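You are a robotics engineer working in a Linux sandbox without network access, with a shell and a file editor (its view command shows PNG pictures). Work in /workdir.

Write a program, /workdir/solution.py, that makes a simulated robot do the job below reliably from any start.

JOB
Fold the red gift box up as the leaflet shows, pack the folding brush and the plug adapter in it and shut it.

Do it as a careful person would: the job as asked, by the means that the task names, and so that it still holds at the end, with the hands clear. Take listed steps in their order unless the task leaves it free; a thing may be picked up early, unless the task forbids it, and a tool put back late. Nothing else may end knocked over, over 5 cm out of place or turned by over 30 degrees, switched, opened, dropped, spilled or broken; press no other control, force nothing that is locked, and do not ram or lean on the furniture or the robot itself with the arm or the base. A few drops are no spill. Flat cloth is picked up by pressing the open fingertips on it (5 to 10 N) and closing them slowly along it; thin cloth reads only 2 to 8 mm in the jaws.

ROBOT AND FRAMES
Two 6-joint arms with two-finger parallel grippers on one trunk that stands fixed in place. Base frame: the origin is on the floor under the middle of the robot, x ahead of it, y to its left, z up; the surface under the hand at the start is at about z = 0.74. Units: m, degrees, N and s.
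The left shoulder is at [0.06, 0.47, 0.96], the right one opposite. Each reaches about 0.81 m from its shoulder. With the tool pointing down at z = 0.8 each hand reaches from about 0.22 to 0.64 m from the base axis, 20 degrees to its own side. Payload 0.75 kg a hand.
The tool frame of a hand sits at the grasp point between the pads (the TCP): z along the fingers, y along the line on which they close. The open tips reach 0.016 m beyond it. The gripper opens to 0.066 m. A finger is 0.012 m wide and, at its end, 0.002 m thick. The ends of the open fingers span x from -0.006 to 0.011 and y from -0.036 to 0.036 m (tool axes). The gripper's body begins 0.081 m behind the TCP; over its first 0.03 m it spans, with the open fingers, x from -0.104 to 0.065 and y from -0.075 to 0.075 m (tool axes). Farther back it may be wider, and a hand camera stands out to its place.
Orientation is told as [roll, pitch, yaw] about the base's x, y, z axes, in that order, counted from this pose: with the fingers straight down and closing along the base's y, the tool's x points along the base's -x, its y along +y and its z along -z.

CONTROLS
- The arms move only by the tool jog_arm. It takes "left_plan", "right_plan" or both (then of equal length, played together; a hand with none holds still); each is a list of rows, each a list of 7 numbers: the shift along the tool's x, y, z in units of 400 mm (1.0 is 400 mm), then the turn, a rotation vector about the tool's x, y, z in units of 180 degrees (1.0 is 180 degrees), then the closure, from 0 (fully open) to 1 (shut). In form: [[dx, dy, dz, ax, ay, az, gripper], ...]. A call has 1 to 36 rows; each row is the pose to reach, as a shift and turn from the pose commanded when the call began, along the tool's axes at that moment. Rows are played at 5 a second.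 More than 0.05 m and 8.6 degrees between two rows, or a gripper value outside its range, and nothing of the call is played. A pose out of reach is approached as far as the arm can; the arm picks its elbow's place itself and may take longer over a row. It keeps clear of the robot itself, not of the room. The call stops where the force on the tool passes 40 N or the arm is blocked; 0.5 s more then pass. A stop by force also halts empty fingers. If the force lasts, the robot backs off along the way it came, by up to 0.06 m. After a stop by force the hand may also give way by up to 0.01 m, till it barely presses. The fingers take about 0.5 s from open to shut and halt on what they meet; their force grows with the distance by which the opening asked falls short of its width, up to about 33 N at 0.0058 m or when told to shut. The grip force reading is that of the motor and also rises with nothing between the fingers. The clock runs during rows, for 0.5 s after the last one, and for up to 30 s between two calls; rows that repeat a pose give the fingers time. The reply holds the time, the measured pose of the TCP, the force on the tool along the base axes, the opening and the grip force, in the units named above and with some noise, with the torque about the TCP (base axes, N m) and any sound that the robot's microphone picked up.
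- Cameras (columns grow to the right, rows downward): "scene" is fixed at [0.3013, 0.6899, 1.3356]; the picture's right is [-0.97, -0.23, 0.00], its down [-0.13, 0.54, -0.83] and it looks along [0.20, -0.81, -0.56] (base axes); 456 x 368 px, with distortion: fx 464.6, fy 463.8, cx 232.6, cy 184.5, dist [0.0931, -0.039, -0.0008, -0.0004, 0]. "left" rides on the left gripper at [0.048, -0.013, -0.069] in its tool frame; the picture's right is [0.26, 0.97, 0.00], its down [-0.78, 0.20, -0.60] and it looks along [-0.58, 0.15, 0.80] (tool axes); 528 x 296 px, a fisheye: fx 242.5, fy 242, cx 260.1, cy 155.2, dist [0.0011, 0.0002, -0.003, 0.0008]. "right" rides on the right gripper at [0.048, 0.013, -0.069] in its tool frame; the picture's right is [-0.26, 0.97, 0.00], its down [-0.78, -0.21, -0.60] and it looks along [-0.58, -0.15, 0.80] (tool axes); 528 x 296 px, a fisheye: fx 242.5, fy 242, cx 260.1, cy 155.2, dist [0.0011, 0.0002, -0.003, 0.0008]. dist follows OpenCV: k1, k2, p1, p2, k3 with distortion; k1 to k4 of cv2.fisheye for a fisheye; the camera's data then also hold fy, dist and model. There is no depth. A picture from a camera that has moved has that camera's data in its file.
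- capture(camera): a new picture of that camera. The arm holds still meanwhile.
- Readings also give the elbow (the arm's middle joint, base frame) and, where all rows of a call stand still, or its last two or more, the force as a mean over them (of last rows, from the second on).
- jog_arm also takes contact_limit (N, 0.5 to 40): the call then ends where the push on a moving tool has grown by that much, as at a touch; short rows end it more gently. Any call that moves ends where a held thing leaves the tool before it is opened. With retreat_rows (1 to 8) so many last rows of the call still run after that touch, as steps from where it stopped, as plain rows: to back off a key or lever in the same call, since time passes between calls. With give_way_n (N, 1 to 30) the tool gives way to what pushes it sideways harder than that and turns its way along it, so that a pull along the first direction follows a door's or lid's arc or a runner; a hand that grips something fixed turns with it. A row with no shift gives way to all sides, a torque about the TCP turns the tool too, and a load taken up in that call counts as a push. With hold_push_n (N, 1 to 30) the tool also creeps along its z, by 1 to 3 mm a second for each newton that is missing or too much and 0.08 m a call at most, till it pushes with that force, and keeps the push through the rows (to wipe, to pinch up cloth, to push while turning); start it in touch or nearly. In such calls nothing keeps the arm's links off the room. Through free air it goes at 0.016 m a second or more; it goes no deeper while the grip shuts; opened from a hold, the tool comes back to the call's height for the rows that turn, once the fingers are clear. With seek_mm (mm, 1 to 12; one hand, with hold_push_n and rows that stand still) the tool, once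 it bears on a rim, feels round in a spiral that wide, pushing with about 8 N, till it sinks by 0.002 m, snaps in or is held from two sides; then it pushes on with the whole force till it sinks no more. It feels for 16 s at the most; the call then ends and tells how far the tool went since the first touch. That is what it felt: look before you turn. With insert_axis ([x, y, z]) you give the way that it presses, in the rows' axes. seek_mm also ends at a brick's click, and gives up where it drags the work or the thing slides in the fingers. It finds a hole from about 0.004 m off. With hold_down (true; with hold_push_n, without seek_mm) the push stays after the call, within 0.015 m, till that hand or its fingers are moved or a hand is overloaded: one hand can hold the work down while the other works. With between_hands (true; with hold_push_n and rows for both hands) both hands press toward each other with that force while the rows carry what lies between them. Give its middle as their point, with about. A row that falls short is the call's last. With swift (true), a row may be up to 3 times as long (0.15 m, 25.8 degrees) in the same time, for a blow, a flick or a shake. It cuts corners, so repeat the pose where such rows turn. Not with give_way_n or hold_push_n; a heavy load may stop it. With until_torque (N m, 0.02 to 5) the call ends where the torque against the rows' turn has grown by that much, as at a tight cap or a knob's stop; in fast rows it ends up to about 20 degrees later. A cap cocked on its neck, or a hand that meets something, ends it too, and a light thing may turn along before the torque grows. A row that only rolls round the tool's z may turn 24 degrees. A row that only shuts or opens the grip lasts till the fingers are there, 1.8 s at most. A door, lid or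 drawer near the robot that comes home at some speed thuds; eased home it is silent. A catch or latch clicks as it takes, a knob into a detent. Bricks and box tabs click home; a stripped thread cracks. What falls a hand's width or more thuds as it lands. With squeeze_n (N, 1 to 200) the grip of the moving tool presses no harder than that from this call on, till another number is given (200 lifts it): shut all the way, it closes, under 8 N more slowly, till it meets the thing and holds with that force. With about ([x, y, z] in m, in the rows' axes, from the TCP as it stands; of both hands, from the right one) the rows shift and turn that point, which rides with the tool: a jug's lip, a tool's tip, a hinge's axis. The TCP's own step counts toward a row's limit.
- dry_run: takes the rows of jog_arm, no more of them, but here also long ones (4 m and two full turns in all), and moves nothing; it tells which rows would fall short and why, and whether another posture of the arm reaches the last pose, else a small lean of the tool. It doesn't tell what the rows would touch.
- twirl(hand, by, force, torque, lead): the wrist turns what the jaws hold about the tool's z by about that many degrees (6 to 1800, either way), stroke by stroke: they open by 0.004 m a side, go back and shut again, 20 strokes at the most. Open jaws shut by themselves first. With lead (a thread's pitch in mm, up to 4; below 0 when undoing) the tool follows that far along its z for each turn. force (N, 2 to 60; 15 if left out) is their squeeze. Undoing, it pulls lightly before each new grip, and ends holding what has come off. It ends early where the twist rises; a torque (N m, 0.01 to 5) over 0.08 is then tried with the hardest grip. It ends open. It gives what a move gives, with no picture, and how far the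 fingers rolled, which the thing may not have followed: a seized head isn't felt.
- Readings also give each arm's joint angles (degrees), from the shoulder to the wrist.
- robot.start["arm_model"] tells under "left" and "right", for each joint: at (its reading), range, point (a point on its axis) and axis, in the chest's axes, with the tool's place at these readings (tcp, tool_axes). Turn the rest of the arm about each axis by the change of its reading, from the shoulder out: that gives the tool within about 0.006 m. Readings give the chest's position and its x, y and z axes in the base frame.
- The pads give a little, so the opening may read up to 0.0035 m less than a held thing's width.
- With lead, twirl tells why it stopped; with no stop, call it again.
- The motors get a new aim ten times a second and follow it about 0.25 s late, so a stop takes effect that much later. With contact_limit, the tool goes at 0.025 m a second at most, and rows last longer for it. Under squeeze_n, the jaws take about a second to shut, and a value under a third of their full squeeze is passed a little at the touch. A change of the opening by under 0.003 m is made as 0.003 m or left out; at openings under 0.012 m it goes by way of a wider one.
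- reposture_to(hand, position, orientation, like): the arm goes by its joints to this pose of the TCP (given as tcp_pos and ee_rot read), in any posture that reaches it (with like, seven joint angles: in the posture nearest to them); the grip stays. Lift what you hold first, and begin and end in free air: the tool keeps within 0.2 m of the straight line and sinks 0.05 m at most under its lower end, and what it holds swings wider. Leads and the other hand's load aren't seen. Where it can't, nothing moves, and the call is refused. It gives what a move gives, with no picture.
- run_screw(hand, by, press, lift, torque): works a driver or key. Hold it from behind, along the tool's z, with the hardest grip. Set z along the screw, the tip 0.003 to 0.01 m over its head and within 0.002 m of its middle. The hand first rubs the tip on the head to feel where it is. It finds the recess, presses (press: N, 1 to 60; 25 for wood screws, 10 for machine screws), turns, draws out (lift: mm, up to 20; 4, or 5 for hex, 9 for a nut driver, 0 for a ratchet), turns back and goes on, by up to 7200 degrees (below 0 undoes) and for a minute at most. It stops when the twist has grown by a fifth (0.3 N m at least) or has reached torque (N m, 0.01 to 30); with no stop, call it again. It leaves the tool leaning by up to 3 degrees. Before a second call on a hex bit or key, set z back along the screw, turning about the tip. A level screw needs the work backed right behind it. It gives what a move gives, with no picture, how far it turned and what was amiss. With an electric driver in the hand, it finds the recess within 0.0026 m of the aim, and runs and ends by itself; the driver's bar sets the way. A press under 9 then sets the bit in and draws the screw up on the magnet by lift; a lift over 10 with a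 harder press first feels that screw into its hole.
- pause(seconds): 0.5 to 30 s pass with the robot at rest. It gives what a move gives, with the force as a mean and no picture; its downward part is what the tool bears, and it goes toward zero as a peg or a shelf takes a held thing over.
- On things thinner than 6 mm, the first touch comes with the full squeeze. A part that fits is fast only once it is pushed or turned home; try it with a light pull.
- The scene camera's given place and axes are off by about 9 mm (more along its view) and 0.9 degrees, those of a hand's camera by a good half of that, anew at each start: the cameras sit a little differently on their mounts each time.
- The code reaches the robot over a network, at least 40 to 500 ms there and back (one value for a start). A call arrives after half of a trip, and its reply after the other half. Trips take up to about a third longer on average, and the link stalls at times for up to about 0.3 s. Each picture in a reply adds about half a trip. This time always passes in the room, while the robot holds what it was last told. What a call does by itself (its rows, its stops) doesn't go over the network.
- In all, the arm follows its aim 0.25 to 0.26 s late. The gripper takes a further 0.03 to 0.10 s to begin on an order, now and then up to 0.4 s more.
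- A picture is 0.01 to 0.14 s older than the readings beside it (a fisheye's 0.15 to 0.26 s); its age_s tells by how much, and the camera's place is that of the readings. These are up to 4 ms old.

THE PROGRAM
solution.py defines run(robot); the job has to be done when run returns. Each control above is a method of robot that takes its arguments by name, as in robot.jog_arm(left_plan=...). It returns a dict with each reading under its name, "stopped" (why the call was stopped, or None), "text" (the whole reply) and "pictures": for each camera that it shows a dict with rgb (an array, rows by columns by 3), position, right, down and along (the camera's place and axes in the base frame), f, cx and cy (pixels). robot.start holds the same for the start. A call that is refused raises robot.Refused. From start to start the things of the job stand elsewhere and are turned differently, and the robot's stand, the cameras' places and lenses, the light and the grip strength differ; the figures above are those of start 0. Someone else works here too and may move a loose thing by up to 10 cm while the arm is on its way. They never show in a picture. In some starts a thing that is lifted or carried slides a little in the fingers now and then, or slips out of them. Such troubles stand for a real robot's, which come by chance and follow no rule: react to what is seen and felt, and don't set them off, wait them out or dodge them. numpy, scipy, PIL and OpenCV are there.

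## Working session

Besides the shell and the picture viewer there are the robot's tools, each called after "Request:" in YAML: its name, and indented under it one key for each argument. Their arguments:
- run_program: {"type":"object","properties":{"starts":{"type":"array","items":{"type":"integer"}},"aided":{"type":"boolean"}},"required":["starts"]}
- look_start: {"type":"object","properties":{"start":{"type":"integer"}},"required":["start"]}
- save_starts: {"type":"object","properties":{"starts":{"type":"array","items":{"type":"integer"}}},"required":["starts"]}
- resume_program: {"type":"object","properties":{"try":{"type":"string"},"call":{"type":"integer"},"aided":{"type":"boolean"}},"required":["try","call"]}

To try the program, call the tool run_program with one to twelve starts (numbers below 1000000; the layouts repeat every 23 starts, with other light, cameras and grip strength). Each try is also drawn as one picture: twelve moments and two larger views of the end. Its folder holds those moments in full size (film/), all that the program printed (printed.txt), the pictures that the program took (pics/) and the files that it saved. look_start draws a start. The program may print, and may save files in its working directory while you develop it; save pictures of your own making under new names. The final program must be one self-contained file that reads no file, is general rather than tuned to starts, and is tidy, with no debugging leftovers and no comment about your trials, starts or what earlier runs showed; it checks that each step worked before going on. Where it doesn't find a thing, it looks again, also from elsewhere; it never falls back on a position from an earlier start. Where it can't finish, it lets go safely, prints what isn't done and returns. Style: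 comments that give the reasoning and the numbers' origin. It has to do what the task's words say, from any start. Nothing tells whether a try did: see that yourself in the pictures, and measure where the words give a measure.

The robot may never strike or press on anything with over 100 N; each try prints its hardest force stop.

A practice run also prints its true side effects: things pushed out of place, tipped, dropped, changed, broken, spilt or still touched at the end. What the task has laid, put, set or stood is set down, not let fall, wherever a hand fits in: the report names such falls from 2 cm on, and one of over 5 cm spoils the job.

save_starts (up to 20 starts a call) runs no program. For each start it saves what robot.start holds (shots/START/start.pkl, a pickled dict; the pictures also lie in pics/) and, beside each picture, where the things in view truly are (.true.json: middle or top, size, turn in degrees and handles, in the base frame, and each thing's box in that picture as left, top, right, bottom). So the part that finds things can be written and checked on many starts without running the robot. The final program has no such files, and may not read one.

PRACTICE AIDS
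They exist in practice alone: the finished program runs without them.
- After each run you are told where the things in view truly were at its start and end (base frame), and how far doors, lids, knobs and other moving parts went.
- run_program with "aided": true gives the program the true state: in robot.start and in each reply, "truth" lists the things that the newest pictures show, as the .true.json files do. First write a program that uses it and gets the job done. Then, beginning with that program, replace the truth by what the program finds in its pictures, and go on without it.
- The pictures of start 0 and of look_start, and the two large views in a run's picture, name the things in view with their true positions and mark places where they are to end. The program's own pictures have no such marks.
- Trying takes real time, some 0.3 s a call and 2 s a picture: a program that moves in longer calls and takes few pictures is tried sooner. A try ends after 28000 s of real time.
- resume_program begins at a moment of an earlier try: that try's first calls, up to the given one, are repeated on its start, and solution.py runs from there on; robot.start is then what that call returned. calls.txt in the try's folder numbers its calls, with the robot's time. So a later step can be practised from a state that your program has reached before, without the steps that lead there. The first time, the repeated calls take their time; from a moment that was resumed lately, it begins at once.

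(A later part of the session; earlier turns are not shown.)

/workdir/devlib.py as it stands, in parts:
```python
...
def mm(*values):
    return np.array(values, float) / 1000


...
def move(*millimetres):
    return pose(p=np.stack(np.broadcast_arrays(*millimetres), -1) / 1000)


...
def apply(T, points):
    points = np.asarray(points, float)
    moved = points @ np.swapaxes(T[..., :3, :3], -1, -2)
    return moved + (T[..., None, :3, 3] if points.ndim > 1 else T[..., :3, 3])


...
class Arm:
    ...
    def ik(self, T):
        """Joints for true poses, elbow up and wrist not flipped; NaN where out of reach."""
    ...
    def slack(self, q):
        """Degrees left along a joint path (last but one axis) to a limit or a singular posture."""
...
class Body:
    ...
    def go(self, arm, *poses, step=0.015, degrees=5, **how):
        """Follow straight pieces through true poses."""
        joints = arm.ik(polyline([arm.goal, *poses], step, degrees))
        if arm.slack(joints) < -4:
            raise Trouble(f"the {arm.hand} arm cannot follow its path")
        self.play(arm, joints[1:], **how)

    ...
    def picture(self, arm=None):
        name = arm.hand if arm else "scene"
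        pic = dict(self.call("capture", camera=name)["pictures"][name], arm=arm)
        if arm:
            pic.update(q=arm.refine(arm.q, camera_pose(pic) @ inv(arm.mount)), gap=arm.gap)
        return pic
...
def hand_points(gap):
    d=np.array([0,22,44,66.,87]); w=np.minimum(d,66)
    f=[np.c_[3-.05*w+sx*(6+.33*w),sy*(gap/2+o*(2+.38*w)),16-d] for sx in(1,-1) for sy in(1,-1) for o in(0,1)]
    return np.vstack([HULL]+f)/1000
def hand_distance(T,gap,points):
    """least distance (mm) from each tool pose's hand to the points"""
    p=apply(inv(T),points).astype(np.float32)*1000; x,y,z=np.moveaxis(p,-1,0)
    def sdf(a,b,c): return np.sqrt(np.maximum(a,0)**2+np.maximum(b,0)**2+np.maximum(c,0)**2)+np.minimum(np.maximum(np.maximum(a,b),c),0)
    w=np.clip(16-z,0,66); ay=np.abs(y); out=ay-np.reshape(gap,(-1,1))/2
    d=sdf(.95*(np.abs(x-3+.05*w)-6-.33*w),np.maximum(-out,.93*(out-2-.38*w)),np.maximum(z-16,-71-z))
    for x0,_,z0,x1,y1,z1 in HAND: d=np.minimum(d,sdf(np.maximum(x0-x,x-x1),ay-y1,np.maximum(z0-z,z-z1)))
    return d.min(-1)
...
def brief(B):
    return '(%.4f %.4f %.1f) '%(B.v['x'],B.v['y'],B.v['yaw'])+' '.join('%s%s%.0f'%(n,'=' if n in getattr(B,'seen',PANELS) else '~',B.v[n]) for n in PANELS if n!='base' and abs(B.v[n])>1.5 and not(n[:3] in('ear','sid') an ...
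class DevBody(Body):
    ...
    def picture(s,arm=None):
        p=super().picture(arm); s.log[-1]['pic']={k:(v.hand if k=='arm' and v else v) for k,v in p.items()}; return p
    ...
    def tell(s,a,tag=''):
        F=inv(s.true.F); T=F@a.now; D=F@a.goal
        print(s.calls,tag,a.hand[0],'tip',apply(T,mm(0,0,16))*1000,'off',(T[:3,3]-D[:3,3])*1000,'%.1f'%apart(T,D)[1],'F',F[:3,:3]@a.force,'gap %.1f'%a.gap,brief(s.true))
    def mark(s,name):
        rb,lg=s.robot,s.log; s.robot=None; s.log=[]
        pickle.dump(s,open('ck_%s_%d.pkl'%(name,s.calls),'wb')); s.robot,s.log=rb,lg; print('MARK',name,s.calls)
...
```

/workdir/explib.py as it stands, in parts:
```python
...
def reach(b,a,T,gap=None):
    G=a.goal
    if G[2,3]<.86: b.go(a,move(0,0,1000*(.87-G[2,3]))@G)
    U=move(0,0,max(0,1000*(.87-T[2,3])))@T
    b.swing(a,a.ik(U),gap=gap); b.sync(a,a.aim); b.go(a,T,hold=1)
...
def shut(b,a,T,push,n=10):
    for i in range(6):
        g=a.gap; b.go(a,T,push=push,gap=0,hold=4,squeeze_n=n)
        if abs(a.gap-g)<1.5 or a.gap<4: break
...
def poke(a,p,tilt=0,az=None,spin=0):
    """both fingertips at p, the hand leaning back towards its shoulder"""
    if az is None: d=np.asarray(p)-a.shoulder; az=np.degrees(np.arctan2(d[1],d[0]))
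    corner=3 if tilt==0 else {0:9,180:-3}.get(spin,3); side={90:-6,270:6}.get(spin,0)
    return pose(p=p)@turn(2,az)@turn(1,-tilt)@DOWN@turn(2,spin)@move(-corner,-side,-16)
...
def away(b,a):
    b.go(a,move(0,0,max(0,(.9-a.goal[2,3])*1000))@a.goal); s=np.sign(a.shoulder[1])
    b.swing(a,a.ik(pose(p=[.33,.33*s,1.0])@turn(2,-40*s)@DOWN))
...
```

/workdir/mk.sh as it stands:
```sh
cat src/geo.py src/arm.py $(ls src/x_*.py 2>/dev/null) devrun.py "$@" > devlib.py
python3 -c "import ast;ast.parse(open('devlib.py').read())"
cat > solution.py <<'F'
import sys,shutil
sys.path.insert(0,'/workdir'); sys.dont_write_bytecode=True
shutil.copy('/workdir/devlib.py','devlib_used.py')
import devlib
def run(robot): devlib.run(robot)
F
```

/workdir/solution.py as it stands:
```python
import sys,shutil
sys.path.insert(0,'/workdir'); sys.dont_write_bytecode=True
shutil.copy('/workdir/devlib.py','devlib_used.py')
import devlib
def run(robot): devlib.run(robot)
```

```bash
cd /workdir; cat src/geo.py src/arm.py
```

```text
import cv2
import numpy as np
from scipy.optimize import least_squares
from scipy.spatial.transform import Rotation

# ---------------------------------------------------------------- geometry
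# Poses are 4x4 matrices in metres; most helpers also take stacks of them.

X, Y, Z = np.eye(3)
TABLE = 0.74


def mm(*values):
    return np.array(values, float) / 1000


def unit(v):
    return np.asarray(v, float) / np.linalg.norm(v, axis=-1, keepdims=True)


def pose(R=np.eye(3), p=(0, 0, 0)):
    R, p = np.asarray(R, float), np.asarray(p, float)
    T = np.zeros(np.broadcast_shapes(R.shape[:-2], p.shape[:-1]) + (4, 4))
    T[..., :3, :3], T[..., :3, 3], T[..., 3, 3] = R, p, 1
    return T


def rotation(v):
    return cv2.Rodrigues(np.asarray(v, float))[0]


def rotvec(R):
    return Rotation.from_matrix(R).as_rotvec()


def about(axis, radians):
    """Turn about coordinate axis 0, 1 or 2."""
    c, s = np.cos(radians), np.sin(radians)
    i, j = (axis + 1) % 3, (axis + 2) % 3
    T = np.zeros(np.shape(c) + (4, 4))
    T[..., axis, axis] = T[..., 3, 3] = 1
    T[..., i, i], T[..., j, j], T[..., j, i], T[..., i, j] = c, c, s, -s
    return T


def turn(axis, degrees):
    return about(axis, np.radians(degrees))


def move(*millimetres):
    return pose(p=np.stack(np.broadcast_arrays(*millimetres), -1) / 1000)


def twist(v):
    return pose(rotation(v[:3]), v[3:6])


def inv(T):
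    Rt = np.swapaxes(T[..., :3, :3], -1, -2)
    return pose(Rt, -(Rt @ T[..., :3, 3:])[..., 0])


def apply(T, points):
    points = np.asarray(points, float)
    moved = points @ np.swapaxes(T[..., :3, :3], -1, -2)
    return moved + (T[..., None, :3, 3] if points.ndim > 1 else T[..., :3, 3])


def between(A, B, t):
    R = A[:3, :3] @ rotation(t * rotvec(A[:3, :3].T @ B[:3, :3]))
    return pose(R, A[:3, 3] + t * (B[:3, 3] - A[:3, 3]))


def apart(A, B):
    """Distance (m) and angle (degrees) between two poses."""
    cos = (np.sum(A[:3, :3] * B[:3, :3]) - 1) / 2
    return np.linalg.norm(B[:3, 3] - A[:3, 3]), np.degrees(np.arccos(np.clip(cos, -1, 1)))


def polyline(poses, step, degrees):
    """The poses, with straight pieces filled in between them."""
    out = [poses[0]]
    for A, B in zip(poses, poses[1:]):
        d, a = apart(A, B)
        n = int(max(1, np.ceil(d / step), np.ceil(a / degrees)))
        out += [between(A, B, k / n) for k in range(1, n + 1)]
    return np.array(out)


def wrap(degrees):
    return (degrees + 180) % 360 - 180


def camera_pose(pic):
    u, _, vt = np.linalg.svd(np.array([pic["right"], pic["down"], pic["along"]], float).T)
    return pose(u @ vt, pic["position"])


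def project(pic, points):
    """Pixels of points given in the camera's frame."""
    k = pic["dist"]
    x, y, z = np.moveaxis(np.asarray(points, float), -1, 0)
    if pic["model"] == "fisheye":
        r = np.hypot(x, y) + 1e-12
        t = np.minimum(np.arctan2(r, z), 1.7)
        d = t * np.polyval([k[3], k[2], k[1], k[0], 1], t * t) / r
        u, v = x * d, y * d
    else:
        x, y = x / np.maximum(z, 1e-3), y / np.maximum(z, 1e-3)
        r2 = np.minimum(x * x + y * y, 1.5)
        d = np.polyval([k[4], k[1], k[0], 1], r2)
        u = x * d + 2 * k[2] * x * y + k[3] * (r2 + 2 * x * x)
        v = y * d + k[2] * (r2 + 2 * y * y) + 2 * k[3] * x * y
    return np.stack([pic["f"] * u + pic["cx"], pic["fy"] * v + pic["cy"]], -1)


def sample(image, uv):
    uv = uv.astype(np.float32)
    return cv2.remap(image, uv[..., 0], uv[..., 1], cv2.INTER_LINEAR, borderMode=cv2.BORDER_REPLICATE)


# -------------------------------------------------------------------- arms

class Trouble(Exception):
    """A step did not go as planned."""


DOWN = turn(1, 180)
LINKS = 0.3059, 0.3, 0.2          # upper arm, forearm, wrist to TCP (arm_model)
KINK = np.radians(11.31)          # the upper arm's bend: its angle less the shoulder's reading
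LIMITS = np.radians([[-175, -92.7, -9.3, -175, -105, -175], [175, 81.3, 166.7, 175, 126, 175]])
STIFFNESS = np.degrees([0.9, 4.6, 4.0, 0.6, 0.65, 0.18])  # N m / rad, from pressing on the table
JOINTS = [0, 1, 3, 4, 5, 6]       # of the seven readings; the third never moves


class Arm:
    """Kinematics and servo model of one arm.

    `err` holds what the readings don't know: the base's turn and shift (6), the joints'
    zero errors (6) and the camera's mount (6). Poses that include it are called true.
    """

    def __init__(self, hand, start):
        self.hand = hand
        self.mirror = np.array([-1, 1, 1, -1, 1, -1]) if hand == "left" else np.ones(6)
        self.kink = np.array([0, KINK, -KINK, 0, 0, 0])
        self.shoulder = np.add(start["arm_model"][hand]["point"][1], start["chest position"])
        self.err = np.zeros(18)
        self.update(start)
        self.mount = inv(self.read) @ camera_pose(start["pictures"][hand])
        self.command = self.read      # the pose last commanded
        self.aim = self.q             # the joints that command is to give
        self.sense = np.zeros(6)      # the way each joint last moved
        self.closure = 0.0

    def update(self, reply):
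        R = Rotation.from_euler("xyz", reply[self.hand + "_ee_rot"], degrees=True).as_matrix()
        self.read = pose(R, reply[self.hand + "_tcp_pos"]) @ DOWN
        q = np.radians(reply[self.hand + "_joint angles"])[JOINTS] * self.mirror + self.kink
        self.q = self.refine(q, self.read)
        self.gap = 1000 * reply[self.hand + "_finger_gap"]
        self.force = np.array(reply.get(self.hand + "_mean force", reply[self.hand + "_force"]))

    def chain(self, q, err):
        """Frames after each joint, and the tool's."""
        q = np.asarray(q) + err[6:12]
        T, frames = pose(p=self.shoulder) @ twist(err), []
        for i, (axis, length) in enumerate(zip((2, 1, 1, 2, 1, 2), (0, 0, LINKS[0], LINKS[1], 0, 0))):
            T = T @ pose(p=length * Z) @ about(axis, q[..., i])
            frames.append(T)
        return frames + [T @ pose(p=LINKS[2] * Z)]

    def fk(self, q, err=None):
        return self.chain(q, self.err if err is None else err)[-1]

    def nominal(self, q):
        return self.fk(q, np.zeros(18))

    def axes(self, q):
        """Origins and axes of the joints, and the tool's pose."""
        frames = self.chain(q, np.zeros(18))
        axes = [T[:3, k] for T, k in zip(frames, (2, 1, 1, 2, 1, 2))]
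        return np.array(frames)[:6, :3, 3], np.array(axes), frames[-1]

    def refine(self, q, read):
        """The joint readings are rounded to 0.1 degrees; the pose reading is finer."""
        at, axes, T = self.axes(q)
        J = np.vstack([np.cross(axes, T[:3, 3] - at).T, 0.1 * axes.T])
        e = np.r_[read[:3, 3] - T[:3, 3], 0.1 * rotvec(read[:3, :3] @ T[:3, :3].T)]
        return q + np.linalg.solve(J.T @ J + 1e-4 * np.eye(6), J.T @ e)

    def ik(self, T):
        """Joints for true poses, elbow up and wrist not flipped; NaN where out of reach."""
        T = inv(pose(p=self.shoulder) @ twist(self.err)) @ T
        x, y, z = np.moveaxis(T[..., :3, 3] - LINKS[2] * T[..., :3, 2], -1, 0)
        a, b = LINKS[:2]
        cos = (x * x + y * y + z * z - a * a - b * b) / (2 * a * b)
        bend = np.arccos(np.where(np.abs(cos) < 1, cos, np.nan))
        waist = np.arctan2(y, x)
        lift = np.arctan2(np.hypot(x, y), z) - np.arctan2(b * np.sin(bend), a + b * np.cos(bend))
        M = about(1, -lift - bend) @ about(2, -waist) @ T
        wrist = [np.arctan2(M[..., 1, 2], M[..., 0, 2]), np.arccos(np.clip(M[..., 2, 2], -1, 1)),
                 np.arctan2(M[..., 2, 1], -M[..., 2, 0])]
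        return np.stack([waist, lift, bend] + wrist, -1) - self.err[6:12]

    def slack(self, q):
        """Degrees left along a joint path (last but one axis) to a limit or a singular posture."""
        room = np.degrees(np.minimum(q - LIMITS[0], LIMITS[1] - q))
        room[..., 1] *= 2         # a degree at the shoulder is worth more than one at the wrist
        room[..., 2] = np.minimum(room[..., 2], np.degrees(q[..., 2]) - 15)
        room[..., 4] = np.minimum(room[..., 4], np.degrees(q[..., 4]) - 8)
        jump = np.abs(np.diff(q, axis=-2)).max((-1, -2), initial=0) > 2.2
        return np.where(jump, -99, np.nan_to_num(room, nan=-99).min((-1, -2)))

    @property
    def now(self):
        return self.fk(self.q)

    @property
    def goal(self):
        return self.fk(self.aim)

    def camera(self, q, err=None):
        err = self.err if err is None else err
        return self.fk(q, err) @ self.mount @ twist(err[12:])

    def lead(self, q, push):
        """The command that brings the soft joints to q and has them push with that force (N).

        Each joint sags under the links' weight and trails its command by a friction band;
        masses and bands were fitted to free moves.
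        """
        at, axes, T = self.axes(q)
        weight = np.zeros(6)
        for mass, centre, n in ((0.8, (at[1] + at[2]) / 2, 2), (0.75, (at[2] + at[4]) / 2, 4),
                                (0.75, apply(T, mm(-15, 0, -120)), 6), (0.1, apply(T, mm(0, 0, -148)), 5)):
            weight[:n] += np.sum(axes[:n] * np.cross(centre - at[:n], -9.81 * mass * Z), 1)
        sag = np.radians([0, 0.158, 0.18, 0.65, 0.45, 0]) * weight
        band = np.radians([0.26, 0.13 + 0.08 * abs(weight[1]), 0.45, 0.12, 0.09, 0.22])
        self.sense = np.clip(self.sense + (q - self.aim) / np.radians(0.08), -1, 1)
        self.aim = q
        return q - sag + self.sense * band + np.cross(axes, T[:3, 3] - at) @ push / STIFFNESS


def closure_for(gap):
    return float(np.clip(1 - gap / 66, 0, 1))


class Body:
    """Plays paths of true poses on the robot and takes pictures."""

    def __init__(self, robot):
        self.robot = robot
        self.arms = [Arm(hand, robot.start) for hand in ("left", "right")]
        self.reply = robot.start

    def call(self, control, **arguments):
        try:
            reply = getattr(self.robot, control)(**arguments)
        except self.robot.Refused as refusal:
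            raise Trouble(f"{control} was refused: {refusal}")
        if "left_tcp_pos" in reply:
            self.reply = reply
            for arm in self.arms:
                arm.update(reply)
        return reply

    def sync(self, arm, q):
        """Go to joints q close by. Rows are relative to the last command; this makes it known exactly."""
        q = arm.lead(q, np.zeros(3))
        T = arm.nominal(q)
        like = np.zeros(7)
        like[JOINTS] = np.degrees((q - arm.kink) * arm.mirror)
        angles = Rotation.from_matrix((T @ DOWN)[:3, :3]).as_euler("xyz", degrees=True)
        self.call("reposture_to", hand=arm.hand, position=T[:3, 3].tolist(), orientation=angles.tolist(),
                  like=like.tolist())
        arm.command = T

    def play(self, arm, joints, gap=None, push=0.0, hold=0, **options):
        """Follow a joint path. gap (mm) and push (N, down or a vector) may change evenly: (from, to)."""
        n = len(joints)
        gaps = 66 * (1 - arm.closure) if gap is None else gap
        gaps = np.linspace(*gaps, n + 1)[1:] if isinstance(gaps, tuple) else np.broadcast_to(gaps, n)
        push = -push * Z if np.isscalar(push) else push
        rows = [(arm.command, None)]
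        for q, width in zip(joints, gaps):
            steps = polyline([rows[-1][0], arm.nominal(arm.lead(q, push))], 0.048, 8.3)
            rows += [(T, closure_for(width)) for T in steps[1:]]
        rows = rows[1:] + rows[-1:] * hold
        for i in range(0, len(rows), 36):
            plan = []
            for T, closure in rows[i:i + 36]:
                D = inv(arm.command) @ T
                plan.append(np.r_[D[:3, 3] / 0.4, rotvec(D[:3, :3]) / np.pi, closure].tolist())
            reply = self.call("jog_arm", **{arm.hand + "_plan": plan}, **options)
            arm.command, arm.closure = T, closure
            if reply["stopped"] or "out of reach" in reply["text"]:
                arm.command, arm.aim = arm.read, arm.q
                raise Trouble(f"the {arm.hand} arm was stopped: {reply['stopped']}")

    def go(self, arm, *poses, step=0.015, degrees=5, **how):
        """Follow straight pieces through true poses."""
        joints = arm.ik(polyline([arm.goal, *poses], step, degrees))
        if arm.slack(joints) < -4:
            raise Trouble(f"the {arm.hand} arm cannot follow its path")
        self.play(arm, joints[1:], **how)

    def swing(self, arm, q, **how):
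        """Go to q along a straight line in joint space."""
        dense = np.linspace(arm.aim, q, int(np.abs(q - arm.aim).max() / 0.015) + 2)
        poses, keep = arm.fk(dense), [0]
        for i in range(1, len(dense)):
            d, a = apart(poses[keep[-1]], poses[i])
            if d > 0.03 or a > 6.5:
                keep.append(i)
        self.play(arm, np.vstack([dense[keep[1:]], q]), **how)

    def wait(self, seconds):
        self.call("pause", seconds=seconds)

    def picture(self, arm=None):
        name = arm.hand if arm else "scene"
        pic = dict(self.call("capture", camera=name)["pictures"][name], arm=arm)
        if arm:
            pic.update(q=arm.refine(arm.q, camera_pose(pic) @ inv(arm.mount)), gap=arm.gap)
        return pic
```

```bash
cd /workdir; cat src/x_1box.py src/x_2ops.py src/x_3shape.py devrun.py
```

```text
CARD=3.0
def _panels():
    def both(half): return half+[(-x,y) for x,y in half[::-1]]
    P={'base':(None,None,None,both([(91.5,-66.5),(91.5,66.5)])),
       'front':('base',(0,-66.5),(-1,0),both([(92,-123.5),(92,-66.5)])),
       'rim':('front',(0,-123.5),(-1,0),both([(88.8,-130.5),(89,-123.5)])),
       'inner':('rim',(0,-130.5),(-1,0),both([(33,-187),(34.5,-190),(65,-190),(66.5,-187),(86.5,-187),(88.8,-130.5)])),
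       'back':('base',(0,66.5),(1,0),both([(92,66.5),(92,123.8)])),
       'lid':('back',(0,123.8),(1,0),both([(88,123.8),(88,246.6)])),
       'flap':('lid',(0,246.6),(1,0),both([(82,246.6),(70.5,295)]))}
    ear=[(94.5,63.2),(146.5,63.2),(146.5,104.3),(137,122.5),(94.5,122.5)]
    wing=[(87,128.3),(96,130),(107,137),(117,148),(127,163),(137,182),(137,221.5),(87,239.8)]
    for n,k in (('R',1),('L',-1)):
        P['side'+n]=('base',(91.5*k,0),(0,-k),[(k*x,y) for x,y in ((91.5,-63.2),(148.5,-63.2),(148.5,63.2),(91.5,63.2))])
        P['earF'+n]=('side'+n,(0,-63.2),(-1,0),[(k*x,-y) for x,y in ear])
        P['earB'+n]=('side'+n,(0,63.2),(1,0),[(k*x,y) for x,y in ear])
        P['wing'+n]=('lid',(87*k,0),(0,-k),[(k*x,y) for x,y in wing])
    return P
PANELS=_panels()
def _rims():
    out={}
    for name,(_,_,_,poly) in PANELS.items():
        poly=np.array(poly,float); pts=[];dirs=[];mid=[]
        for a,b in zip(poly,np.roll(poly,-1,0)):
            n=int(np.ceil(np.linalg.norm(b-a)/5))
            for k in range(2*n): pts.append(a+(b-a)*k/(2*n)); dirs.append(unit(b-a)); mid.append(k%2==1 and n>1)
        out[name]=(np.array(pts)/1000,np.c_[dirs,np.zeros(len(dirs))],np.array(mid))
    return out
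RIMS=_rims()
class Box:
    def __init__(s,x,y,yaw):
        s.v=dict(x=x,y=y,yaw=yaw,**{n:0. for n in PANELS if n!='base'})
    def copy(s,**k):
        b=Box(0,0,0); b.v=dict(s.v,**k); return b
    @property
    def F(s): return pose(rotation([0,0,np.radians(s.v['yaw'])]),[s.v['x'],s.v['y'],TABLE])
    def frames(s):
        out={'base':s.F}
        for n,(parent,at,axis,_) in PANELS.items():
            if parent:
                R=rotation(np.r_[axis,0]*np.radians(s.v[n])); c=np.r_[at,CARD/2]/1000
                out[n]=out[parent]@pose(R,c-R@c)
        return out
    def mask(s,pic,C,k=1):
        H,W=pic['rgb'].shape[:2]; m=np.zeros((H*k,W*k),np.uint8); Ci=inv(C); fr=s.frames()
        for n,(P,_,_) in RIMS.items():
            for z in (0,CARD/2,CARD):
                Q=apply(Ci@fr[n],np.c_[P[::2],np.full(len(P[::2]),z/1000)])
                if Q[:,2].max()>0: cv2.fillPoly(m,[np.round(((np.clip(project(pic,Q),-900,1500)+.5)*k-.5)*16).astype(np.int32)],1,shift=4)
        return m
    def outline(s,pic,C):
        """rim points that lie on the box's outline in this picture: panel, place, outward normal (px)"""
        k=3; m=s.mask(pic,C,k); H,W=pic['rgb'].shape[:2]; Ci=inv(C); fr=s.frames(); out=[]
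        for n,(P,D,mid) in RIMS.items():
            P=np.vstack([np.c_[P[mid],np.full(mid.sum(),z)] for z in (0,CARD/1000)]); D=np.vstack([D[mid]]*2)
            uv=project(pic,apply(Ci@fr[n],P)); t=project(pic,apply(Ci@fr[n],P+D*1e-3))-uv
            N=np.c_[t[:,1],-t[:,0]]/(np.linalg.norm(t,axis=1)[:,None]+1e-9)
            ok=(uv>4).all(1)&(uv<[W-5,H-5]).all(1)&(apply(Ci@fr[n],P)[:,2]>0.01)
            def inside(d):
                q=np.clip(np.round((uv+N*d+.5)*k-.5).astype(int),0,[W*k-1,H*k-1]); return m[q[:,1],q[:,0]]>0
            a=~(inside(.6)|inside(3)|inside(5)); b=~(inside(-.6)|inside(-3)|inside(-5)); ok&=a!=b
            if ok.any(): out.append((n,P[ok],uv[ok],(N*np.where(a,1,-1)[:,None])[ok]))
        return out
def colours(pic):
    if 'red' not in pic:
        f=cv2.GaussianBlur(pic['rgb'].astype(np.float32),(0,0),0.7)
        pic['red']=(f[...,0]-np.maximum(f[...,1],f[...,2]))/(f[...,0]+25); pic['lum']=f[...,1:].mean(2)
        pic['dark']=0.33*np.percentile(pic['lum'],92)
    return pic['red'],pic['lum']
def match(box,pic,C,reach):
    """for each outline point the nearest step from red card to a bright background, along its normal"""
    red,lum=colours(pic); out=[]; k=np.arange(-reach-3,reach+3.1,.5); d=k[6:-6]
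    for n,P,uv,N in box.outline(pic,C):
        Q=uv[:,None]+N[:,None]*k[None,:,None]; v=sample(red,Q); l=sample(lum,Q)
        g=(v[:,4:-8]-v[:,8:-4])*((l[:,12:]>pic['dark'])&(v[:,12:]<0.2)&(v[:,:-12]>0.25))
        i=np.arange(len(g)); j=np.clip(np.argmax(g*(1-.4*np.abs(d)/reach),1),1,len(d)-2); a,b,c=g[i,j-1],g[i,j],g[i,j+1]
        ok=(b>0.12)&(b>=a)&(b>=c); off=d[j]+np.clip(.25*(a-c)/(a-2*b+c-1e-9),-.25,.25)
        if ok.any(): out.append((n,P[ok],(uv+N*off[:,None])[ok],N[ok]))
    return out
def misses(box,pic,C,found,fr=None):
    fr=fr or box.frames(); Ci=inv(C)
    return np.concatenate([((project(pic,apply(Ci@fr[n],P))-uv)*N).sum(1) for n,P,uv,N in found]+[np.zeros(0)])
def fit_camera(box,pic,C,reaches=(40,25,12,6,3,2)):
    """camera pose that lays the model on the picture, with the square root of its information"""
    fr=box.frames()
    for reach in reaches:
        found=match(box,pic,C,reach)
        if sum(len(f[1]) for f in found)<30: return None
        r=least_squares(lambda x:np.r_[misses(box,pic,C@twist(x),found,fr),x*[10,10,10,30,30,30]],np.zeros(6),loss='cauchy',f_scale=max(reach/4,.5),max_nfev=8)
        C=C@twist(r.x)
    e=np.abs(r.fun[:-6])
    return C,r.jac.T@r.jac,int((e<1).sum()),float(np.median(e))
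def top_view(pic,C,res=0.004,z=TABLE+0.003):
    U,V=np.meshgrid(np.arange(0,0.9,res),np.arange(-0.7,0.7,res),indexing='ij')
    P=apply(inv(C),np.stack([U,V,np.full_like(U,z)],-1)); uv=project(pic,P); H,W=pic['rgb'].shape[:2]
    return uv,(P[...,2]>0.02)&(uv>0).all(-1)&(uv<[W-1,H-1]).all(-1)
def find_blank(views):
    res=0.004; vote=0
    for pic,C in views:
        red,lum=colours(pic); uv,ok=top_view(pic,C,res); r=sample(red,uv); l=sample(lum,uv)
        vote=vote+ok*np.where(r>0.3,1.,np.where(l>pic['dark'],-1.,0.))
    vote=np.clip(vote,-1,1).astype(np.float32); best=(-1e9,)
    for yaw in range(-180,180,3):
        t=np.zeros((161,161),np.uint8); R=rotation([0,0,np.radians(yaw)])[:2,:2]
        for P,_,_ in RIMS.values(): cv2.fillPoly(t,[np.round((P@R.T/res+80)[:,::-1]*16).astype(np.int32)],1,shift=4)
        s=cv2.filter2D(vote,-1,t.astype(np.float32),borderType=cv2.BORDER_CONSTANT); i,j=np.unravel_index(s.argmax(),s.shape)
        best=max(best,(s[i,j]/t.sum(),i*res,j*res-0.7,float(yaw)))
    return Box(*best[1:]),best[0]
def draw(box,pic,C,k=2):
    im=cv2.resize(pic['rgb'],None,fx=k,fy=k,interpolation=cv2.INTER_CUBIC); fr=box.frames()
    for n,(P,_,_) in RIMS.items():
        Q=apply(inv(C)@fr[n],np.c_[P,np.full(len(P),CARD/2000)])
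        cv2.polylines(im,[np.round(((np.clip(project(pic,Q),-900,1500)+.5)*k-.5)*16).astype(np.int32)],True,(0,255,0),1,cv2.LINE_AA,4)
    return im
def hinge(box,name):
    """frame on the parent's top face at the crease: x out across it, y along it, z up"""
    parent,at,axis,_=PANELS[name]; a=np.r_[axis,0]
    return box.frames()[parent]@pose(np.array([np.cross(Z,a),-a,Z]).T,mm(*at,CARD))
def straddle(H,roll=0,gap=66,lean=0,spin=1,at=(0,0,0)):
    """the fingers close across the crease; the inner one's tip is at `at`, the hand rolls inward about it"""
    corner=3 if abs(lean)<1 else 3-6*np.sign(lean*spin)
    return H@move(*at)@turn(1,-np.asarray(roll,float))@turn(0,lean)@turn(2,-90*spin)@DOWN@move(-corner,spin*np.asarray(gap)/2,-16)
HAND=np.array([[-32,-76,-100,30,76,-71],[-40,-28,-230,28,28,-100],[-115,-24,-135,-40,24,-95],[30,-24,-92,62,24,-70]],float)
def _edges(lo,hi,step=20):
    g=np.stack(np.meshgrid(*[np.linspace(a,b,int(np.ceil((b-a)/step))+1) for a,b in zip(lo,hi)]),-1).reshape(-1,3)
    return g[((g==lo)|(g==hi)).sum(1)>=2]
HULL=np.vstack([_edges(b[:3],b[3:]) for b in HAND])
def hand_points(gap):
    d=np.array([0,22,44,66.,87]); w=np.minimum(d,66)
    f=[np.c_[3-.05*w+sx*(6+.33*w),sy*(gap/2+o*(2+.38*w)),16-d] for sx in(1,-1) for sy in(1,-1) for o in(0,1)]
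    return np.vstack([HULL]+f)/1000
def hand_distance(T,gap,points):
    """least distance (mm) from each tool pose's hand to the points"""
    p=apply(inv(T),points).astype(np.float32)*1000; x,y,z=np.moveaxis(p,-1,0)
    def sdf(a,b,c): return np.sqrt(np.maximum(a,0)**2+np.maximum(b,0)**2+np.maximum(c,0)**2)+np.minimum(np.maximum(np.maximum(a,b),c),0)
    w=np.clip(16-z,0,66); ay=np.abs(y); out=ay-np.reshape(gap,(-1,1))/2
    d=sdf(.95*(np.abs(x-3+.05*w)-6-.33*w),np.maximum(-out,.93*(out-2-.38*w)),np.maximum(z-16,-71-z))
    for x0,_,z0,x1,y1,z1 in HAND: d=np.minimum(d,sdf(np.maximum(x0-x,x-x1),ay-y1,np.maximum(z0-z,z-z1)))
    return d.min(-1)
def card_points(box,names):
    fr=box.frames(); return np.vstack([apply(fr[n],np.c_[RIMS[n][0][::3],np.full(len(RIMS[n][0][::3]),.0015)]) for n in names])

# dev helpers that are prepended to experiments
import pickle,os,sys,traceback,time
np.set_printoptions(linewidth=200,suppress=True,precision=1)
NAMES={'lid':'lid','lid flap':'flap','back wall':'back','left lid wing':'wingL','right lid wing':'wingR','left front ear':'earFL','right front ear':'earFR','left back ear':'earBL','right back ear':'earBR','left side':'sideL','right side':'sideR','front wall':'front','wall top':'rim','inner wall':'inner'}
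PIV={'lid':(0,123.8),'flap':(0,246.6),'back':(0,66.5),'wingL':(-87,185.5),'wingR':(87,185.5),'earFL':(-120.7,-63.2),'earFR':(120.7,-63.2),'earBL':(-120.7,63.2),'earBR':(120.7,63.2),'sideL':(-91.5,0),'sideR':(91.5,0),'front':(0,-66.5),'rim':(0,-123.5),'inner':(0,-130.5)}
def truth_box(things,old=None):
    T={t['name'].replace('red gift box ',''):t for t in things}
    B=old.copy() if old else Box(0,0,0); parts={NAMES[k]:t for k,t in T.items() if k in NAMES}
    for n,t in parts.items(): B.v[n]=t['now']
    t=T.get('red gift box')
    if t: B.v.update(x=t['centre'][0],y=t['centre'][1],yaw=t['yaw'])
    if 'inside' in T: B.v['yaw']=T['inside']['yaw']
    if old and abs(wrap(B.v['yaw']-old.v['yaw']))>135: B.v['yaw']=wrap(B.v['yaw']+180)
    def known(n): return n=='base' or (n in parts and known(PANELS[n][0]))
    use=[n for n in parts if known(PANELS[n][0])]
    if use:
        x0=np.array([B.v['x'],B.v['y'],B.v['yaw']])
        def res(x):
            fr=B.copy(x=x[0],y=x[1],yaw=x[2]).frames()
            return np.r_[np.concatenate([(apply(fr[n],mm(*PIV[n],1.5))-parts[n]['pivot'])[:2]*1000 for n in use]),(x-x0)*([1000,1000,1] if t else [1,1,.01])]
        x=least_squares(res,x0).x; B.v.update(x=x[0],y=x[1],yaw=x[2])
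    B.seen=set(parts); B.lift=(t['centre'][2]-.7415,t.get('tilt')) if t else None
    return B
def brief(B):
    return '(%.4f %.4f %.1f) '%(B.v['x'],B.v['y'],B.v['yaw'])+' '.join('%s%s%.0f'%(n,'=' if n in getattr(B,'seen',PANELS) else '~',B.v[n]) for n in PANELS if n!='base' and abs(B.v[n])>1.5 and not(n[:3] in('ear','sid') and abs(B.v[n]-88.5)<2.6))+(' UP%.0f,%s'%(B.lift[0]*1000,B.lift[1]) if getattr(B,'lift',None) and (B.lift[0]>.001 or B.lift[1]) else '')
class DevBody(Body):
    def __init__(s,robot):
        super().__init__(robot); s.calls=0; s.log=[]; s.things=robot.start.get('truth',[]); s._tb=None; s._old=None; s.mem={}
    def call(s,control,**k):
        r=super().call(control,**k); s.calls+=1
        if 'truth' in r: s.things=r['truth']; s._old=s._tb or s._old; s._tb=None
        s.log.append(dict(control=control,r={k:v for k,v in r.items() if k!='pictures'},aim=[a.aim for a in s.arms],q=[a.q for a in s.arms]))
        for l in r['text'].split('\n'):
            if any(w in l for w in('sound','heard','click','thud')): print('   ',s.calls,'SOUND',l)
        return r
    def picture(s,arm=None):
        p=super().picture(arm); s.log[-1]['pic']={k:(v.hand if k=='arm' and v else v) for k,v in p.items()}; return p
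    @property
    def true(s):
        if s._tb is None: s._tb=truth_box(s.things,s._old)
        return s._tb
    def tell(s,a,tag=''):
        F=inv(s.true.F); T=F@a.now; D=F@a.goal
        print(s.calls,tag,a.hand[0],'tip',apply(T,mm(0,0,16))*1000,'off',(T[:3,3]-D[:3,3])*1000,'%.1f'%apart(T,D)[1],'F',F[:3,:3]@a.force,'gap %.1f'%a.gap,brief(s.true))
    def mark(s,name):
        rb,lg=s.robot,s.log; s.robot=None; s.log=[]
        pickle.dump(s,open('ck_%s_%d.pkl'%(name,s.calls),'wb')); s.robot,s.log=rb,lg; print('MARK',name,s.calls)
def run(robot):
    if robot.start['time_s']>0.5: b=pickle.load(open('/workdir/resume.pkl','rb')); b.robot=robot
    else: b=DevBody(robot)
    try: body(b,robot.start['time_s']>0.5)
    except Exception: traceback.print_exc(file=sys.stdout)
    finally: pickle.dump(b.log,open('log.pkl','wb'))
```

```bash
cd /workdir; cat explib.py; cat exp2.py; echo ------; awk '/^def body/{p=1} p' runs/030_start8/devlib_used.py; cat lib.py dev.py mont.py
```

```text
def ready(b,s):
    C=pickle.load(open('/workdir/cal6.pkl','rb'))
    for a in b.arms: a.err=C[s,a.hand]; b.sync(a,a.q)
    L,R=b.arms
    b.swing(L,L.ik(pose(p=[.33,.33,1.0])@turn(2,-40)@DOWN))
def reach(b,a,T,gap=None):
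    G=a.goal
    if G[2,3]<.86: b.go(a,move(0,0,1000*(.87-G[2,3]))@G)
    U=move(0,0,max(0,1000*(.87-T[2,3])))@T
    b.swing(a,a.ik(U),gap=gap); b.sync(a,a.aim); b.go(a,T,hold=1)
def best(a,f,**cands):
    import itertools
    out=[]
    for v in itertools.product(*cands.values()):
        k=dict(zip(cands,v)); out.append((float(a.slack(a.ik(f(**k)))),k))
    out.sort(key=lambda x:-x[0]); print('best',out[:3]); return out[0][1]
def shut(b,a,T,push,n=10):
    for i in range(6):
        g=a.gap; b.go(a,T,push=push,gap=0,hold=4,squeeze_n=n)
        if abs(a.gap-g)<1.5 or a.gap<4: break
def ratchet(b,a,name,along,goal,leans=(0,),L=57,top=50,keep=False):
    k=best(a,lambda **k:straddle(hinge(b.true,name),np.linspace(-3,top,8),at=(-4,along,0),**k),spin=(1,-1),lean=leans)
    H=hinge(b.true,name); m=min(8,(66-L)/2); W=L+2*m
    def P(roll,gap,out=0,up=0): return straddle(H,roll,gap,at=(out,along,up),**k)
    reach(b,a,P(-2.6,W,-m,25),W)
    b.go(a,P(-2.6,W,-m,0),step=.008); b.go(a,P(-2.6,W,-m,0),push=10,hold=1); b.tell(a,'press')
    for stroke in range(4):
        r=-2.6 if stroke==0 else 0
        shut(b,a,P(r,(L-3,L-10,20,10)[stroke],1.5),10); b.tell(a,'grip'); g=a.gap
        if keep and g<10: return k
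        rel=90 if g<10 else 2.6 if stroke==0 else np.degrees(np.arccos(min(1,(g+3)/L)))
        t1=min(top,goal-rel); done=goal-rel<=top or g<10
        b.go(a,*[P(t,g,1.5 if g>10 else -1.5,0 if g>10 else 4) for t in np.linspace(0,t1,10)],push=8 if g>10 else 2,hold=25); b.tell(a,'rolled')
        if done: break
        b.go(a,P(t1,66,1.5),push=8,gap=66,hold=3)
        b.go(a,*[P(t,66,0) for t in np.linspace(t1,0,10)],push=8); b.tell(a,'back')
    t2=max(0,0.6*(rel+t1)-90)
    b.go(a,*[P(t,g,-1.5,4) for t in np.linspace(t1,t2,8)])
    b.go(a,P(t2,40,-12,4),gap=40,hold=6,squeeze_n=200); b.go(a,P(t2,40,-12,70)); b.tell(a,'off')
def pinch(box,name,at,spin=1,lean=0,z=(1,0)):
    """pinch panel at flat point at (mm; tips there), fingers pointing along flat direction z"""
    R=np.array([np.cross(Z*spin,np.r_[z,0]),Z*spin,np.r_[z,0]]).T
    return box.frames()[name]@move(*at,1.5)@pose(R)@turn(1,lean)@move(-3,0,-16)
def ear(b,a,name,goal=150,r=38,depth=13):
    B=b.true; side=PANELS[name][0]; sx=1 if side=='sideR' else -1; sy=1 if 'B' in name else -1
    def P(e,spin,s=88): return pinch(B.copy(**{side:s,name:e}),name,(sx*(146.5-depth),sy*(63.2+r)),spin,z=(-sx,0))
    e0=B.v[name]
    k=best(a,lambda spin:np.array([P(e,spin) for e in np.linspace(e0,goal,10)]),spin=(1,-1))
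    T=P(e0,**k); T[:3,3]+=apply(P(e0,s=B.v[side],**k),mm(3,0,16))-apply(T,mm(3,0,16))
    reach(b,a,move(0,0,25)@T,26); b.go(a,T,step=.008); b.tell(a,'around')
    shut(b,a,T,0,8); b.tell(a,'pinched')
    b.go(a,P(e0,**k),step=.005,push=1); b.tell(a,'up')
    for e1,e2 in((e0,60),(60,110),(110,goal)):
        b.go(a,*[P(e,**k) for e in np.linspace(e1,e2,8)],push=1,hold=25*(e2==goal)); b.tell(a,'turned')
    b.go(a,*[P(e,**k) for e in np.linspace(goal,90,8)],push=1); b.tell(a,'back')
    b.go(a,P(90,**k),gap=20,hold=4,squeeze_n=200); b.go(a,move(0,0,35)@a.goal); b.tell(a,'off')
def poke(a,p,tilt=0,az=None,spin=0):
    """both fingertips at p, the hand leaning back towards its shoulder"""
    if az is None: d=np.asarray(p)-a.shoulder; az=np.degrees(np.arctan2(d[1],d[0]))
    corner=3 if tilt==0 else {0:9,180:-3}.get(spin,3); side={90:-6,270:6}.get(spin,0)
    return pose(p=p)@turn(2,az)@turn(1,-tilt)@DOWN@turn(2,spin)@move(-corner,-side,-16)
def hold(b,a,at,tilt=25,gap=40,push=6):
    T=poke(a,apply(b.true.F,mm(*at,3)),tilt)
    reach(b,a,move(0,0,15)@T,gap); b.go(a,T,step=.008); b.go(a,T,push=push,hold=1); b.tell(a,'hold')
def away(b,a):
    b.go(a,move(0,0,max(0,(.9-a.goal[2,3])*1000))@a.goal); s=np.sign(a.shoulder[1])
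    b.swing(a,a.ik(pose(p=[.33,.33*s,1.0])@turn(2,-40*s)@DOWN))
def drag(b,a,at,goal,tilt=0,az=None):
    B=b.true; T0=poke(a,apply(B.F,mm(*at,3)),tilt,az); G=inv(B.F)@T0
    reach(b,a,move(0,0,15)@T0,66); b.go(a,T0,step=.008); b.go(a,T0,push=6,hold=1)
    T1=B.copy(x=goal[0],y=goal[1],yaw=goal[2]).F@G
    b.go(a,T1,push=unit(T1[:3,3]-T0[:3,3])*3-6*Z,step=.012,degrees=3); b.tell(a,'dragged'); b.go(a,move(0,0,20)@T1)
def drag(b,a,at,goal,tilt=0,az=None):
    B=b.true; T0=poke(a,apply(B.F,mm(*at,3)),tilt,az); G=inv(B.F)@T0
    reach(b,a,move(0,0,15)@T0,66); b.go(a,T0,step=.008); b.go(a,T0,push=6,hold=1)
    T1=B.copy(x=goal[0],y=goal[1],yaw=goal[2]).F@G
    b.go(a,T1,push=unit(T1[:3,3]-T0[:3,3])*3-6*Z,step=.012,degrees=3); b.tell(a,'dragged'); b.go(a,move(0,0,20)@T1)
def cup(B,keys,spin,n=6):
    out=[];gaps=[]
    for k0,k1 in zip(keys,keys[1:]):
        for t in np.linspace(0,1,n+1)[1:]:
            f,r,i,rho,g=np.array(k0)*(1-t)+np.array(k1)*t
            p=apply(inv(B.F)@B.copy(front=f,rim=r,inner=i).frames()['inner'],mm(0,-130.5-44,0))*1000
            H=B.F@move(*p)@turn(2,-90)
            out.append(straddle(H,-rho,g,spin=spin)); gaps.append(g)
    return np.array(out),np.array(gaps)
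WALLS=['sideL','sideR','earFL','earFR','earBL','earBR']
def find_hold(b,a,work,gaps,ats,gap=10):
    import itertools
    B=b.true; card=card_points(B,WALLS); H=hand_points(gap); out=[]
    for at,tilt,az,spin in itertools.product(ats,(15,25,35),(-130,-110,-90,-70,-50),(0,90,180,270)):
        T=poke(a,apply(B.F,mm(*at,3)),tilt,az*np.sign(a.shoulder[1]),spin)
        s=a.slack(a.ik(np.array([T,move(0,0,60)@T])))
        if s<8: continue
        P=apply(T,H); c=hand_distance(T[None],gap,card).min(); t=(P[:len(HULL),2].min()-TABLE)*1000
        out.append((min(hand_distance(work,gaps,P).min(),c+15,t+10),c,t,at,tilt,az,spin,T))
    out.sort(key=lambda x:-x[0]); print('holds',[(round(float(o[0])),round(float(o[1])),round(o[2]))+o[3:-1] for o in out[:6]]); return out[0][-1]
def hold_at(b,a,T,gap=10,push=8):
    reach(b,a,move(0,0,15)@T,gap); b.go(a,T,step=.008); b.go(a,T,push=push,hold=1); b.tell(a,'hold')
def cup(B,keys,spin,n=6,s=44):
    out=[];gaps=[]
    for k0,k1 in zip(keys,keys[1:]):
        for t in np.linspace(0,1,n+1)[1:]:
            f,r,i,rho,free=np.array(k0)*(1-t)+np.array(k1)*t
            fr=B.copy(front=f,rim=r,inner=i).frames(); p=apply(fr['inner'],mm(0,-130.5-s,0))
            h=apply(inv(fr['front']),p)[2]*1000; g=min(64,(h+free)/np.cos(np.radians(rho-(90-f))))
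            H=B.F@move(*apply(inv(B.F),p)*1000)@turn(2,-90)
            out.append(straddle(H,-rho,g,spin=spin)); gaps.append(g)
    return np.array(out),np.array(gaps)
def overbend(b,a,name,goal=151,r=47,along=0,push=12):
    B=b.true; H=hinge(B,name)@move(0,0,-1.5)
    def P(s,spin):
        p=apply(turn(1,-s),mm(r,0,-1.5))*1000
        return straddle(H,0,40,spin=spin,at=(p[0]-40,along,p[2]))
    k=best(a,lambda spin:np.array([P(s,spin) for s in (60,90,120,150)]),spin=(1,-1))
    s0=B.v[name]-10
    reach(b,a,move(0,0,25)@P(s0,**k),40); b.go(a,P(s0,**k))
    b.go(a,*[P(s,**k) for s in np.linspace(s0,135,10)]); b.tell(a,'135')
    n=(H@turn(1,-goal))[:3,2]
    b.go(a,P(goal,**k),push=push*n,step=.003,hold=30); b.tell(a,'pressed')
    b.go(a,*[P(s,**k) for s in np.linspace(135,75,8)]); b.go(a,move(0,0,30)@a.goal); b.tell(a,'off')
def body(b,resumed):
    L,R=b.arms; G=R.goal
    for d,f in((2,5),(4,10),(7,15),(9,22)):
        b.go(R,move(0,0,-d)@G,push=f,step=.002,hold=3); b.tell(R,'down')
    b.picture(R); print(b.reply['text'][:600])
    b.go(R,R.goal,gap=64,hold=6,squeeze_n=200); b.tell(R,'open'); b.go(R,move(0,0,110)@R.goal); b.tell(R,'off'); b.picture(R); b.picture(); b.mark('rolled')
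------
def body(b,resumed):
    L,R=b.arms
    b.go(R,move(0,0,100)@R.goal)
    k=ratchet(b,R,'inner',0,200,L=56.5,keep=True)
    B=b.true; G=R.now; H=hinge(B,'front')@move(0,0,-1.5); p=apply(inv(H),apply(G,mm(3,0,16)))
    def P(f):
        tip=apply(H@turn(1,-f),p); T=H@turn(1,-f*0.12)@inv(H)@G; T[:3,3]+=tip-apply(T,mm(3,0,16)); return T
    Th=find_hold(b,L,np.array([P(f) for f in (0,30,60,75,92)]+[move(0,0,70)@P(60)]),3,[(x,y) for x in(-30,0,30) for y in (10,25)])
    hold_at(b,L,Th)
    b.go(R,*[P(f) for f in np.linspace(0,90,22)],hold=25); b.tell(R,'raised')
    b.go(R,*[P(f) for f in np.linspace(90,60,8)]); b.go(R,R.goal,gap=50,hold=5,squeeze_n=200); b.go(R,move(0,0,75)@R.goal); b.tell(R,'off'); b.mark('front')
    B=b.true; k=dict(spin=k['spin'])
    keys=[(B.v['front']-10,B.v['rim'],B.v['inner'],28,30),(80,2,45,28,20),(82,6,70,28,10),(84,10,88,25,4),(86,15,100,18,3),(88,22,112,10,3),(89,40,116,0,3),(89,60,113,0,3),(90,75,105,0,3)]
    T,g=cup(B,keys[:1]*2,**k); b.go(R,move(0,-20,45)@T[0],gap=g[0]); b.go(R,move(0,-10,0)@T[0])
    for j in range(len(keys)-1):
        T,g=cup(B,keys[j:j+2],n=6,**k); b.play(R,R.ik(T),gap=g,hold=2); b.tell(R,str(keys[j+1])); b.picture(R)
        if j==2: b.picture(); b.go(L,L.goal@move(0,0,-40)); away(b,L)
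    shut(b,R,R.goal,0,20); b.tell(R,'squeezed'); b.mark('squeezed')
    b.go(R,R.goal,gap=25,hold=4,squeeze_n=200); b.go(R,move(0,0,110)@R.goal); b.tell(R,'off'); b.picture(R); b.picture(); b.mark('rolled')
from dev import *
import time
for f in ['src/arm.py']+sorted(glob.glob('src/x_*.py')): exec(compile(open(f).read(),f,'exec'))
np.set_printoptions(linewidth=200,suppress=True,precision=2)
import sys,json,pickle,glob; sys.path.insert(0,'src')
from geo import *
from PIL import Image
def load_pic(f):
    p=json.load(open(f.replace('.png','.json'))); p['rgb']=np.array(Image.open(f).convert('RGB')); return p
def start(s): return pickle.load(open(f'shots/{s}/start.pkl','rb'))
def truth(s):
    T={}
    for c in ['scene','left','right']:
        for t in json.load(open(f'shots/{s}/pics/000_{c}.true.json'))['things']: T.setdefault(t['name'],t)
    return T
def box_true(T):
    b=T['red gift box']; a=np.radians(b['yaw']); c=np.array(b['centre']); c[2]=0.74
    if 'red gift box lid flap' in T:
        v=np.array(T['red gift box lid flap']['pivot'])-b['centre']; a=np.arctan2(-v[0],v[1])
    return pose(rotation([0,0,a]),c)
def ortho(p,T,F,xr,yr,res,z=0):
    # picture resampled on plane z of frame F; rows = -x, cols = -y
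    xs=np.arange(xr[1],xr[0],-res); ys=np.arange(yr[1],yr[0],-res)
    U,V=np.meshgrid(xs,ys,indexing='ij'); P=np.stack([U,V,np.full_like(U,z)],-1)
    uv=project(p,apply(inv(T)@F,P)).astype(np.float32)
    return cv2.remap(p['rgb'],uv[...,0],uv[...,1],cv2.INTER_CUBIC)
import sys
from PIL import Image, ImageDraw
def mont(files,out,cols=2,scale=1.5):
    ims=[Image.open(f).convert('RGB') for f in files]
    w=int(max(i.width for i in ims)*scale); h=int(max(i.height for i in ims)*scale)
    W=Image.new('RGB',(w*cols,h*((len(ims)+cols-1)//cols)))
    d=ImageDraw.Draw(W)
    for j,(im,f) in enumerate(zip(ims,files)):
        W.paste(im.resize((int(im.width*scale),int(im.height*scale)),Image.LANCZOS),((j%cols)*w,(j//cols)*h))
        d.text(((j%cols)*w+3,(j//cols)*h+3),f.split('/')[-1],fill=(0,255,255))
    W.save(out)
if __name__=='__main__':
    mont(sys.argv[3:],'v/a.png',int(sys.argv[1]),float(sys.argv[2]))
```

View /workdir/start0/pics/000_scene.png

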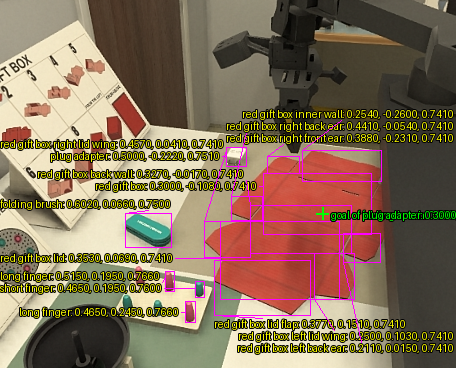

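```bash
cd /workdir; cp runs/030_start8/ck_squeezed_272.pkl resume.pkl; cat > exp2.py <<'E'
def body(b,resumed):
    import itertools
    L,R=b.arms; G=R.goal; B=b.true; print(brief(B))
    out=[]
    for x,tilt,az,spin in itertools.product((-70,-55,55,70),(10,20,30),range(-180,180,20),(0,90,180,270)):
        T=poke(L,apply(B.F,mm(x,-62,63)),tilt,az,spin)
        s=L.slack(L.ik(np.array([T,move(0,0,60)@T])))
        if s<8: continue
        out.append((hand_distance(G[None],12,apply(T,hand_points(4))).min(),s,x,tilt,az,spin,T))
    out.sort(key=lambda o:-o[0]); print([o[:6] for o in out[:5]]); T=out[0][-1]
    b.go(R,G,gap=11,hold=6,squeeze_n=200); b.tell(R,'loose')
    reach(b,L,move(0,0,15)@T,4); b.go(L,T,step=.008); b.tell(L,'touch')
    for d,f in((1,4),(2,8),(3,12),(4,16),(4,22)):
        b.go(L,move(0,0,-d)@T,push=f,hold=3); b.tell(L,'press %d'%f)
    b.picture(); b.picture(R)
    shut(b,R,R.goal,0,15); b.tell(R,'squeezed')
    b.go(L,move(0,0,30)@T); b.tell(L,'up'); away(b,L)
    b.go(R,R.goal,gap=64,hold=6,squeeze_n=200); b.tell(R,'open'); b.go(R,move(0,0,110)@R.goal); b.tell(R,'off'); b.picture(R); b.picture(); b.mark('clicked')
E
sh mk.sh explib.py exp2.py
```

```text
(no output)
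```

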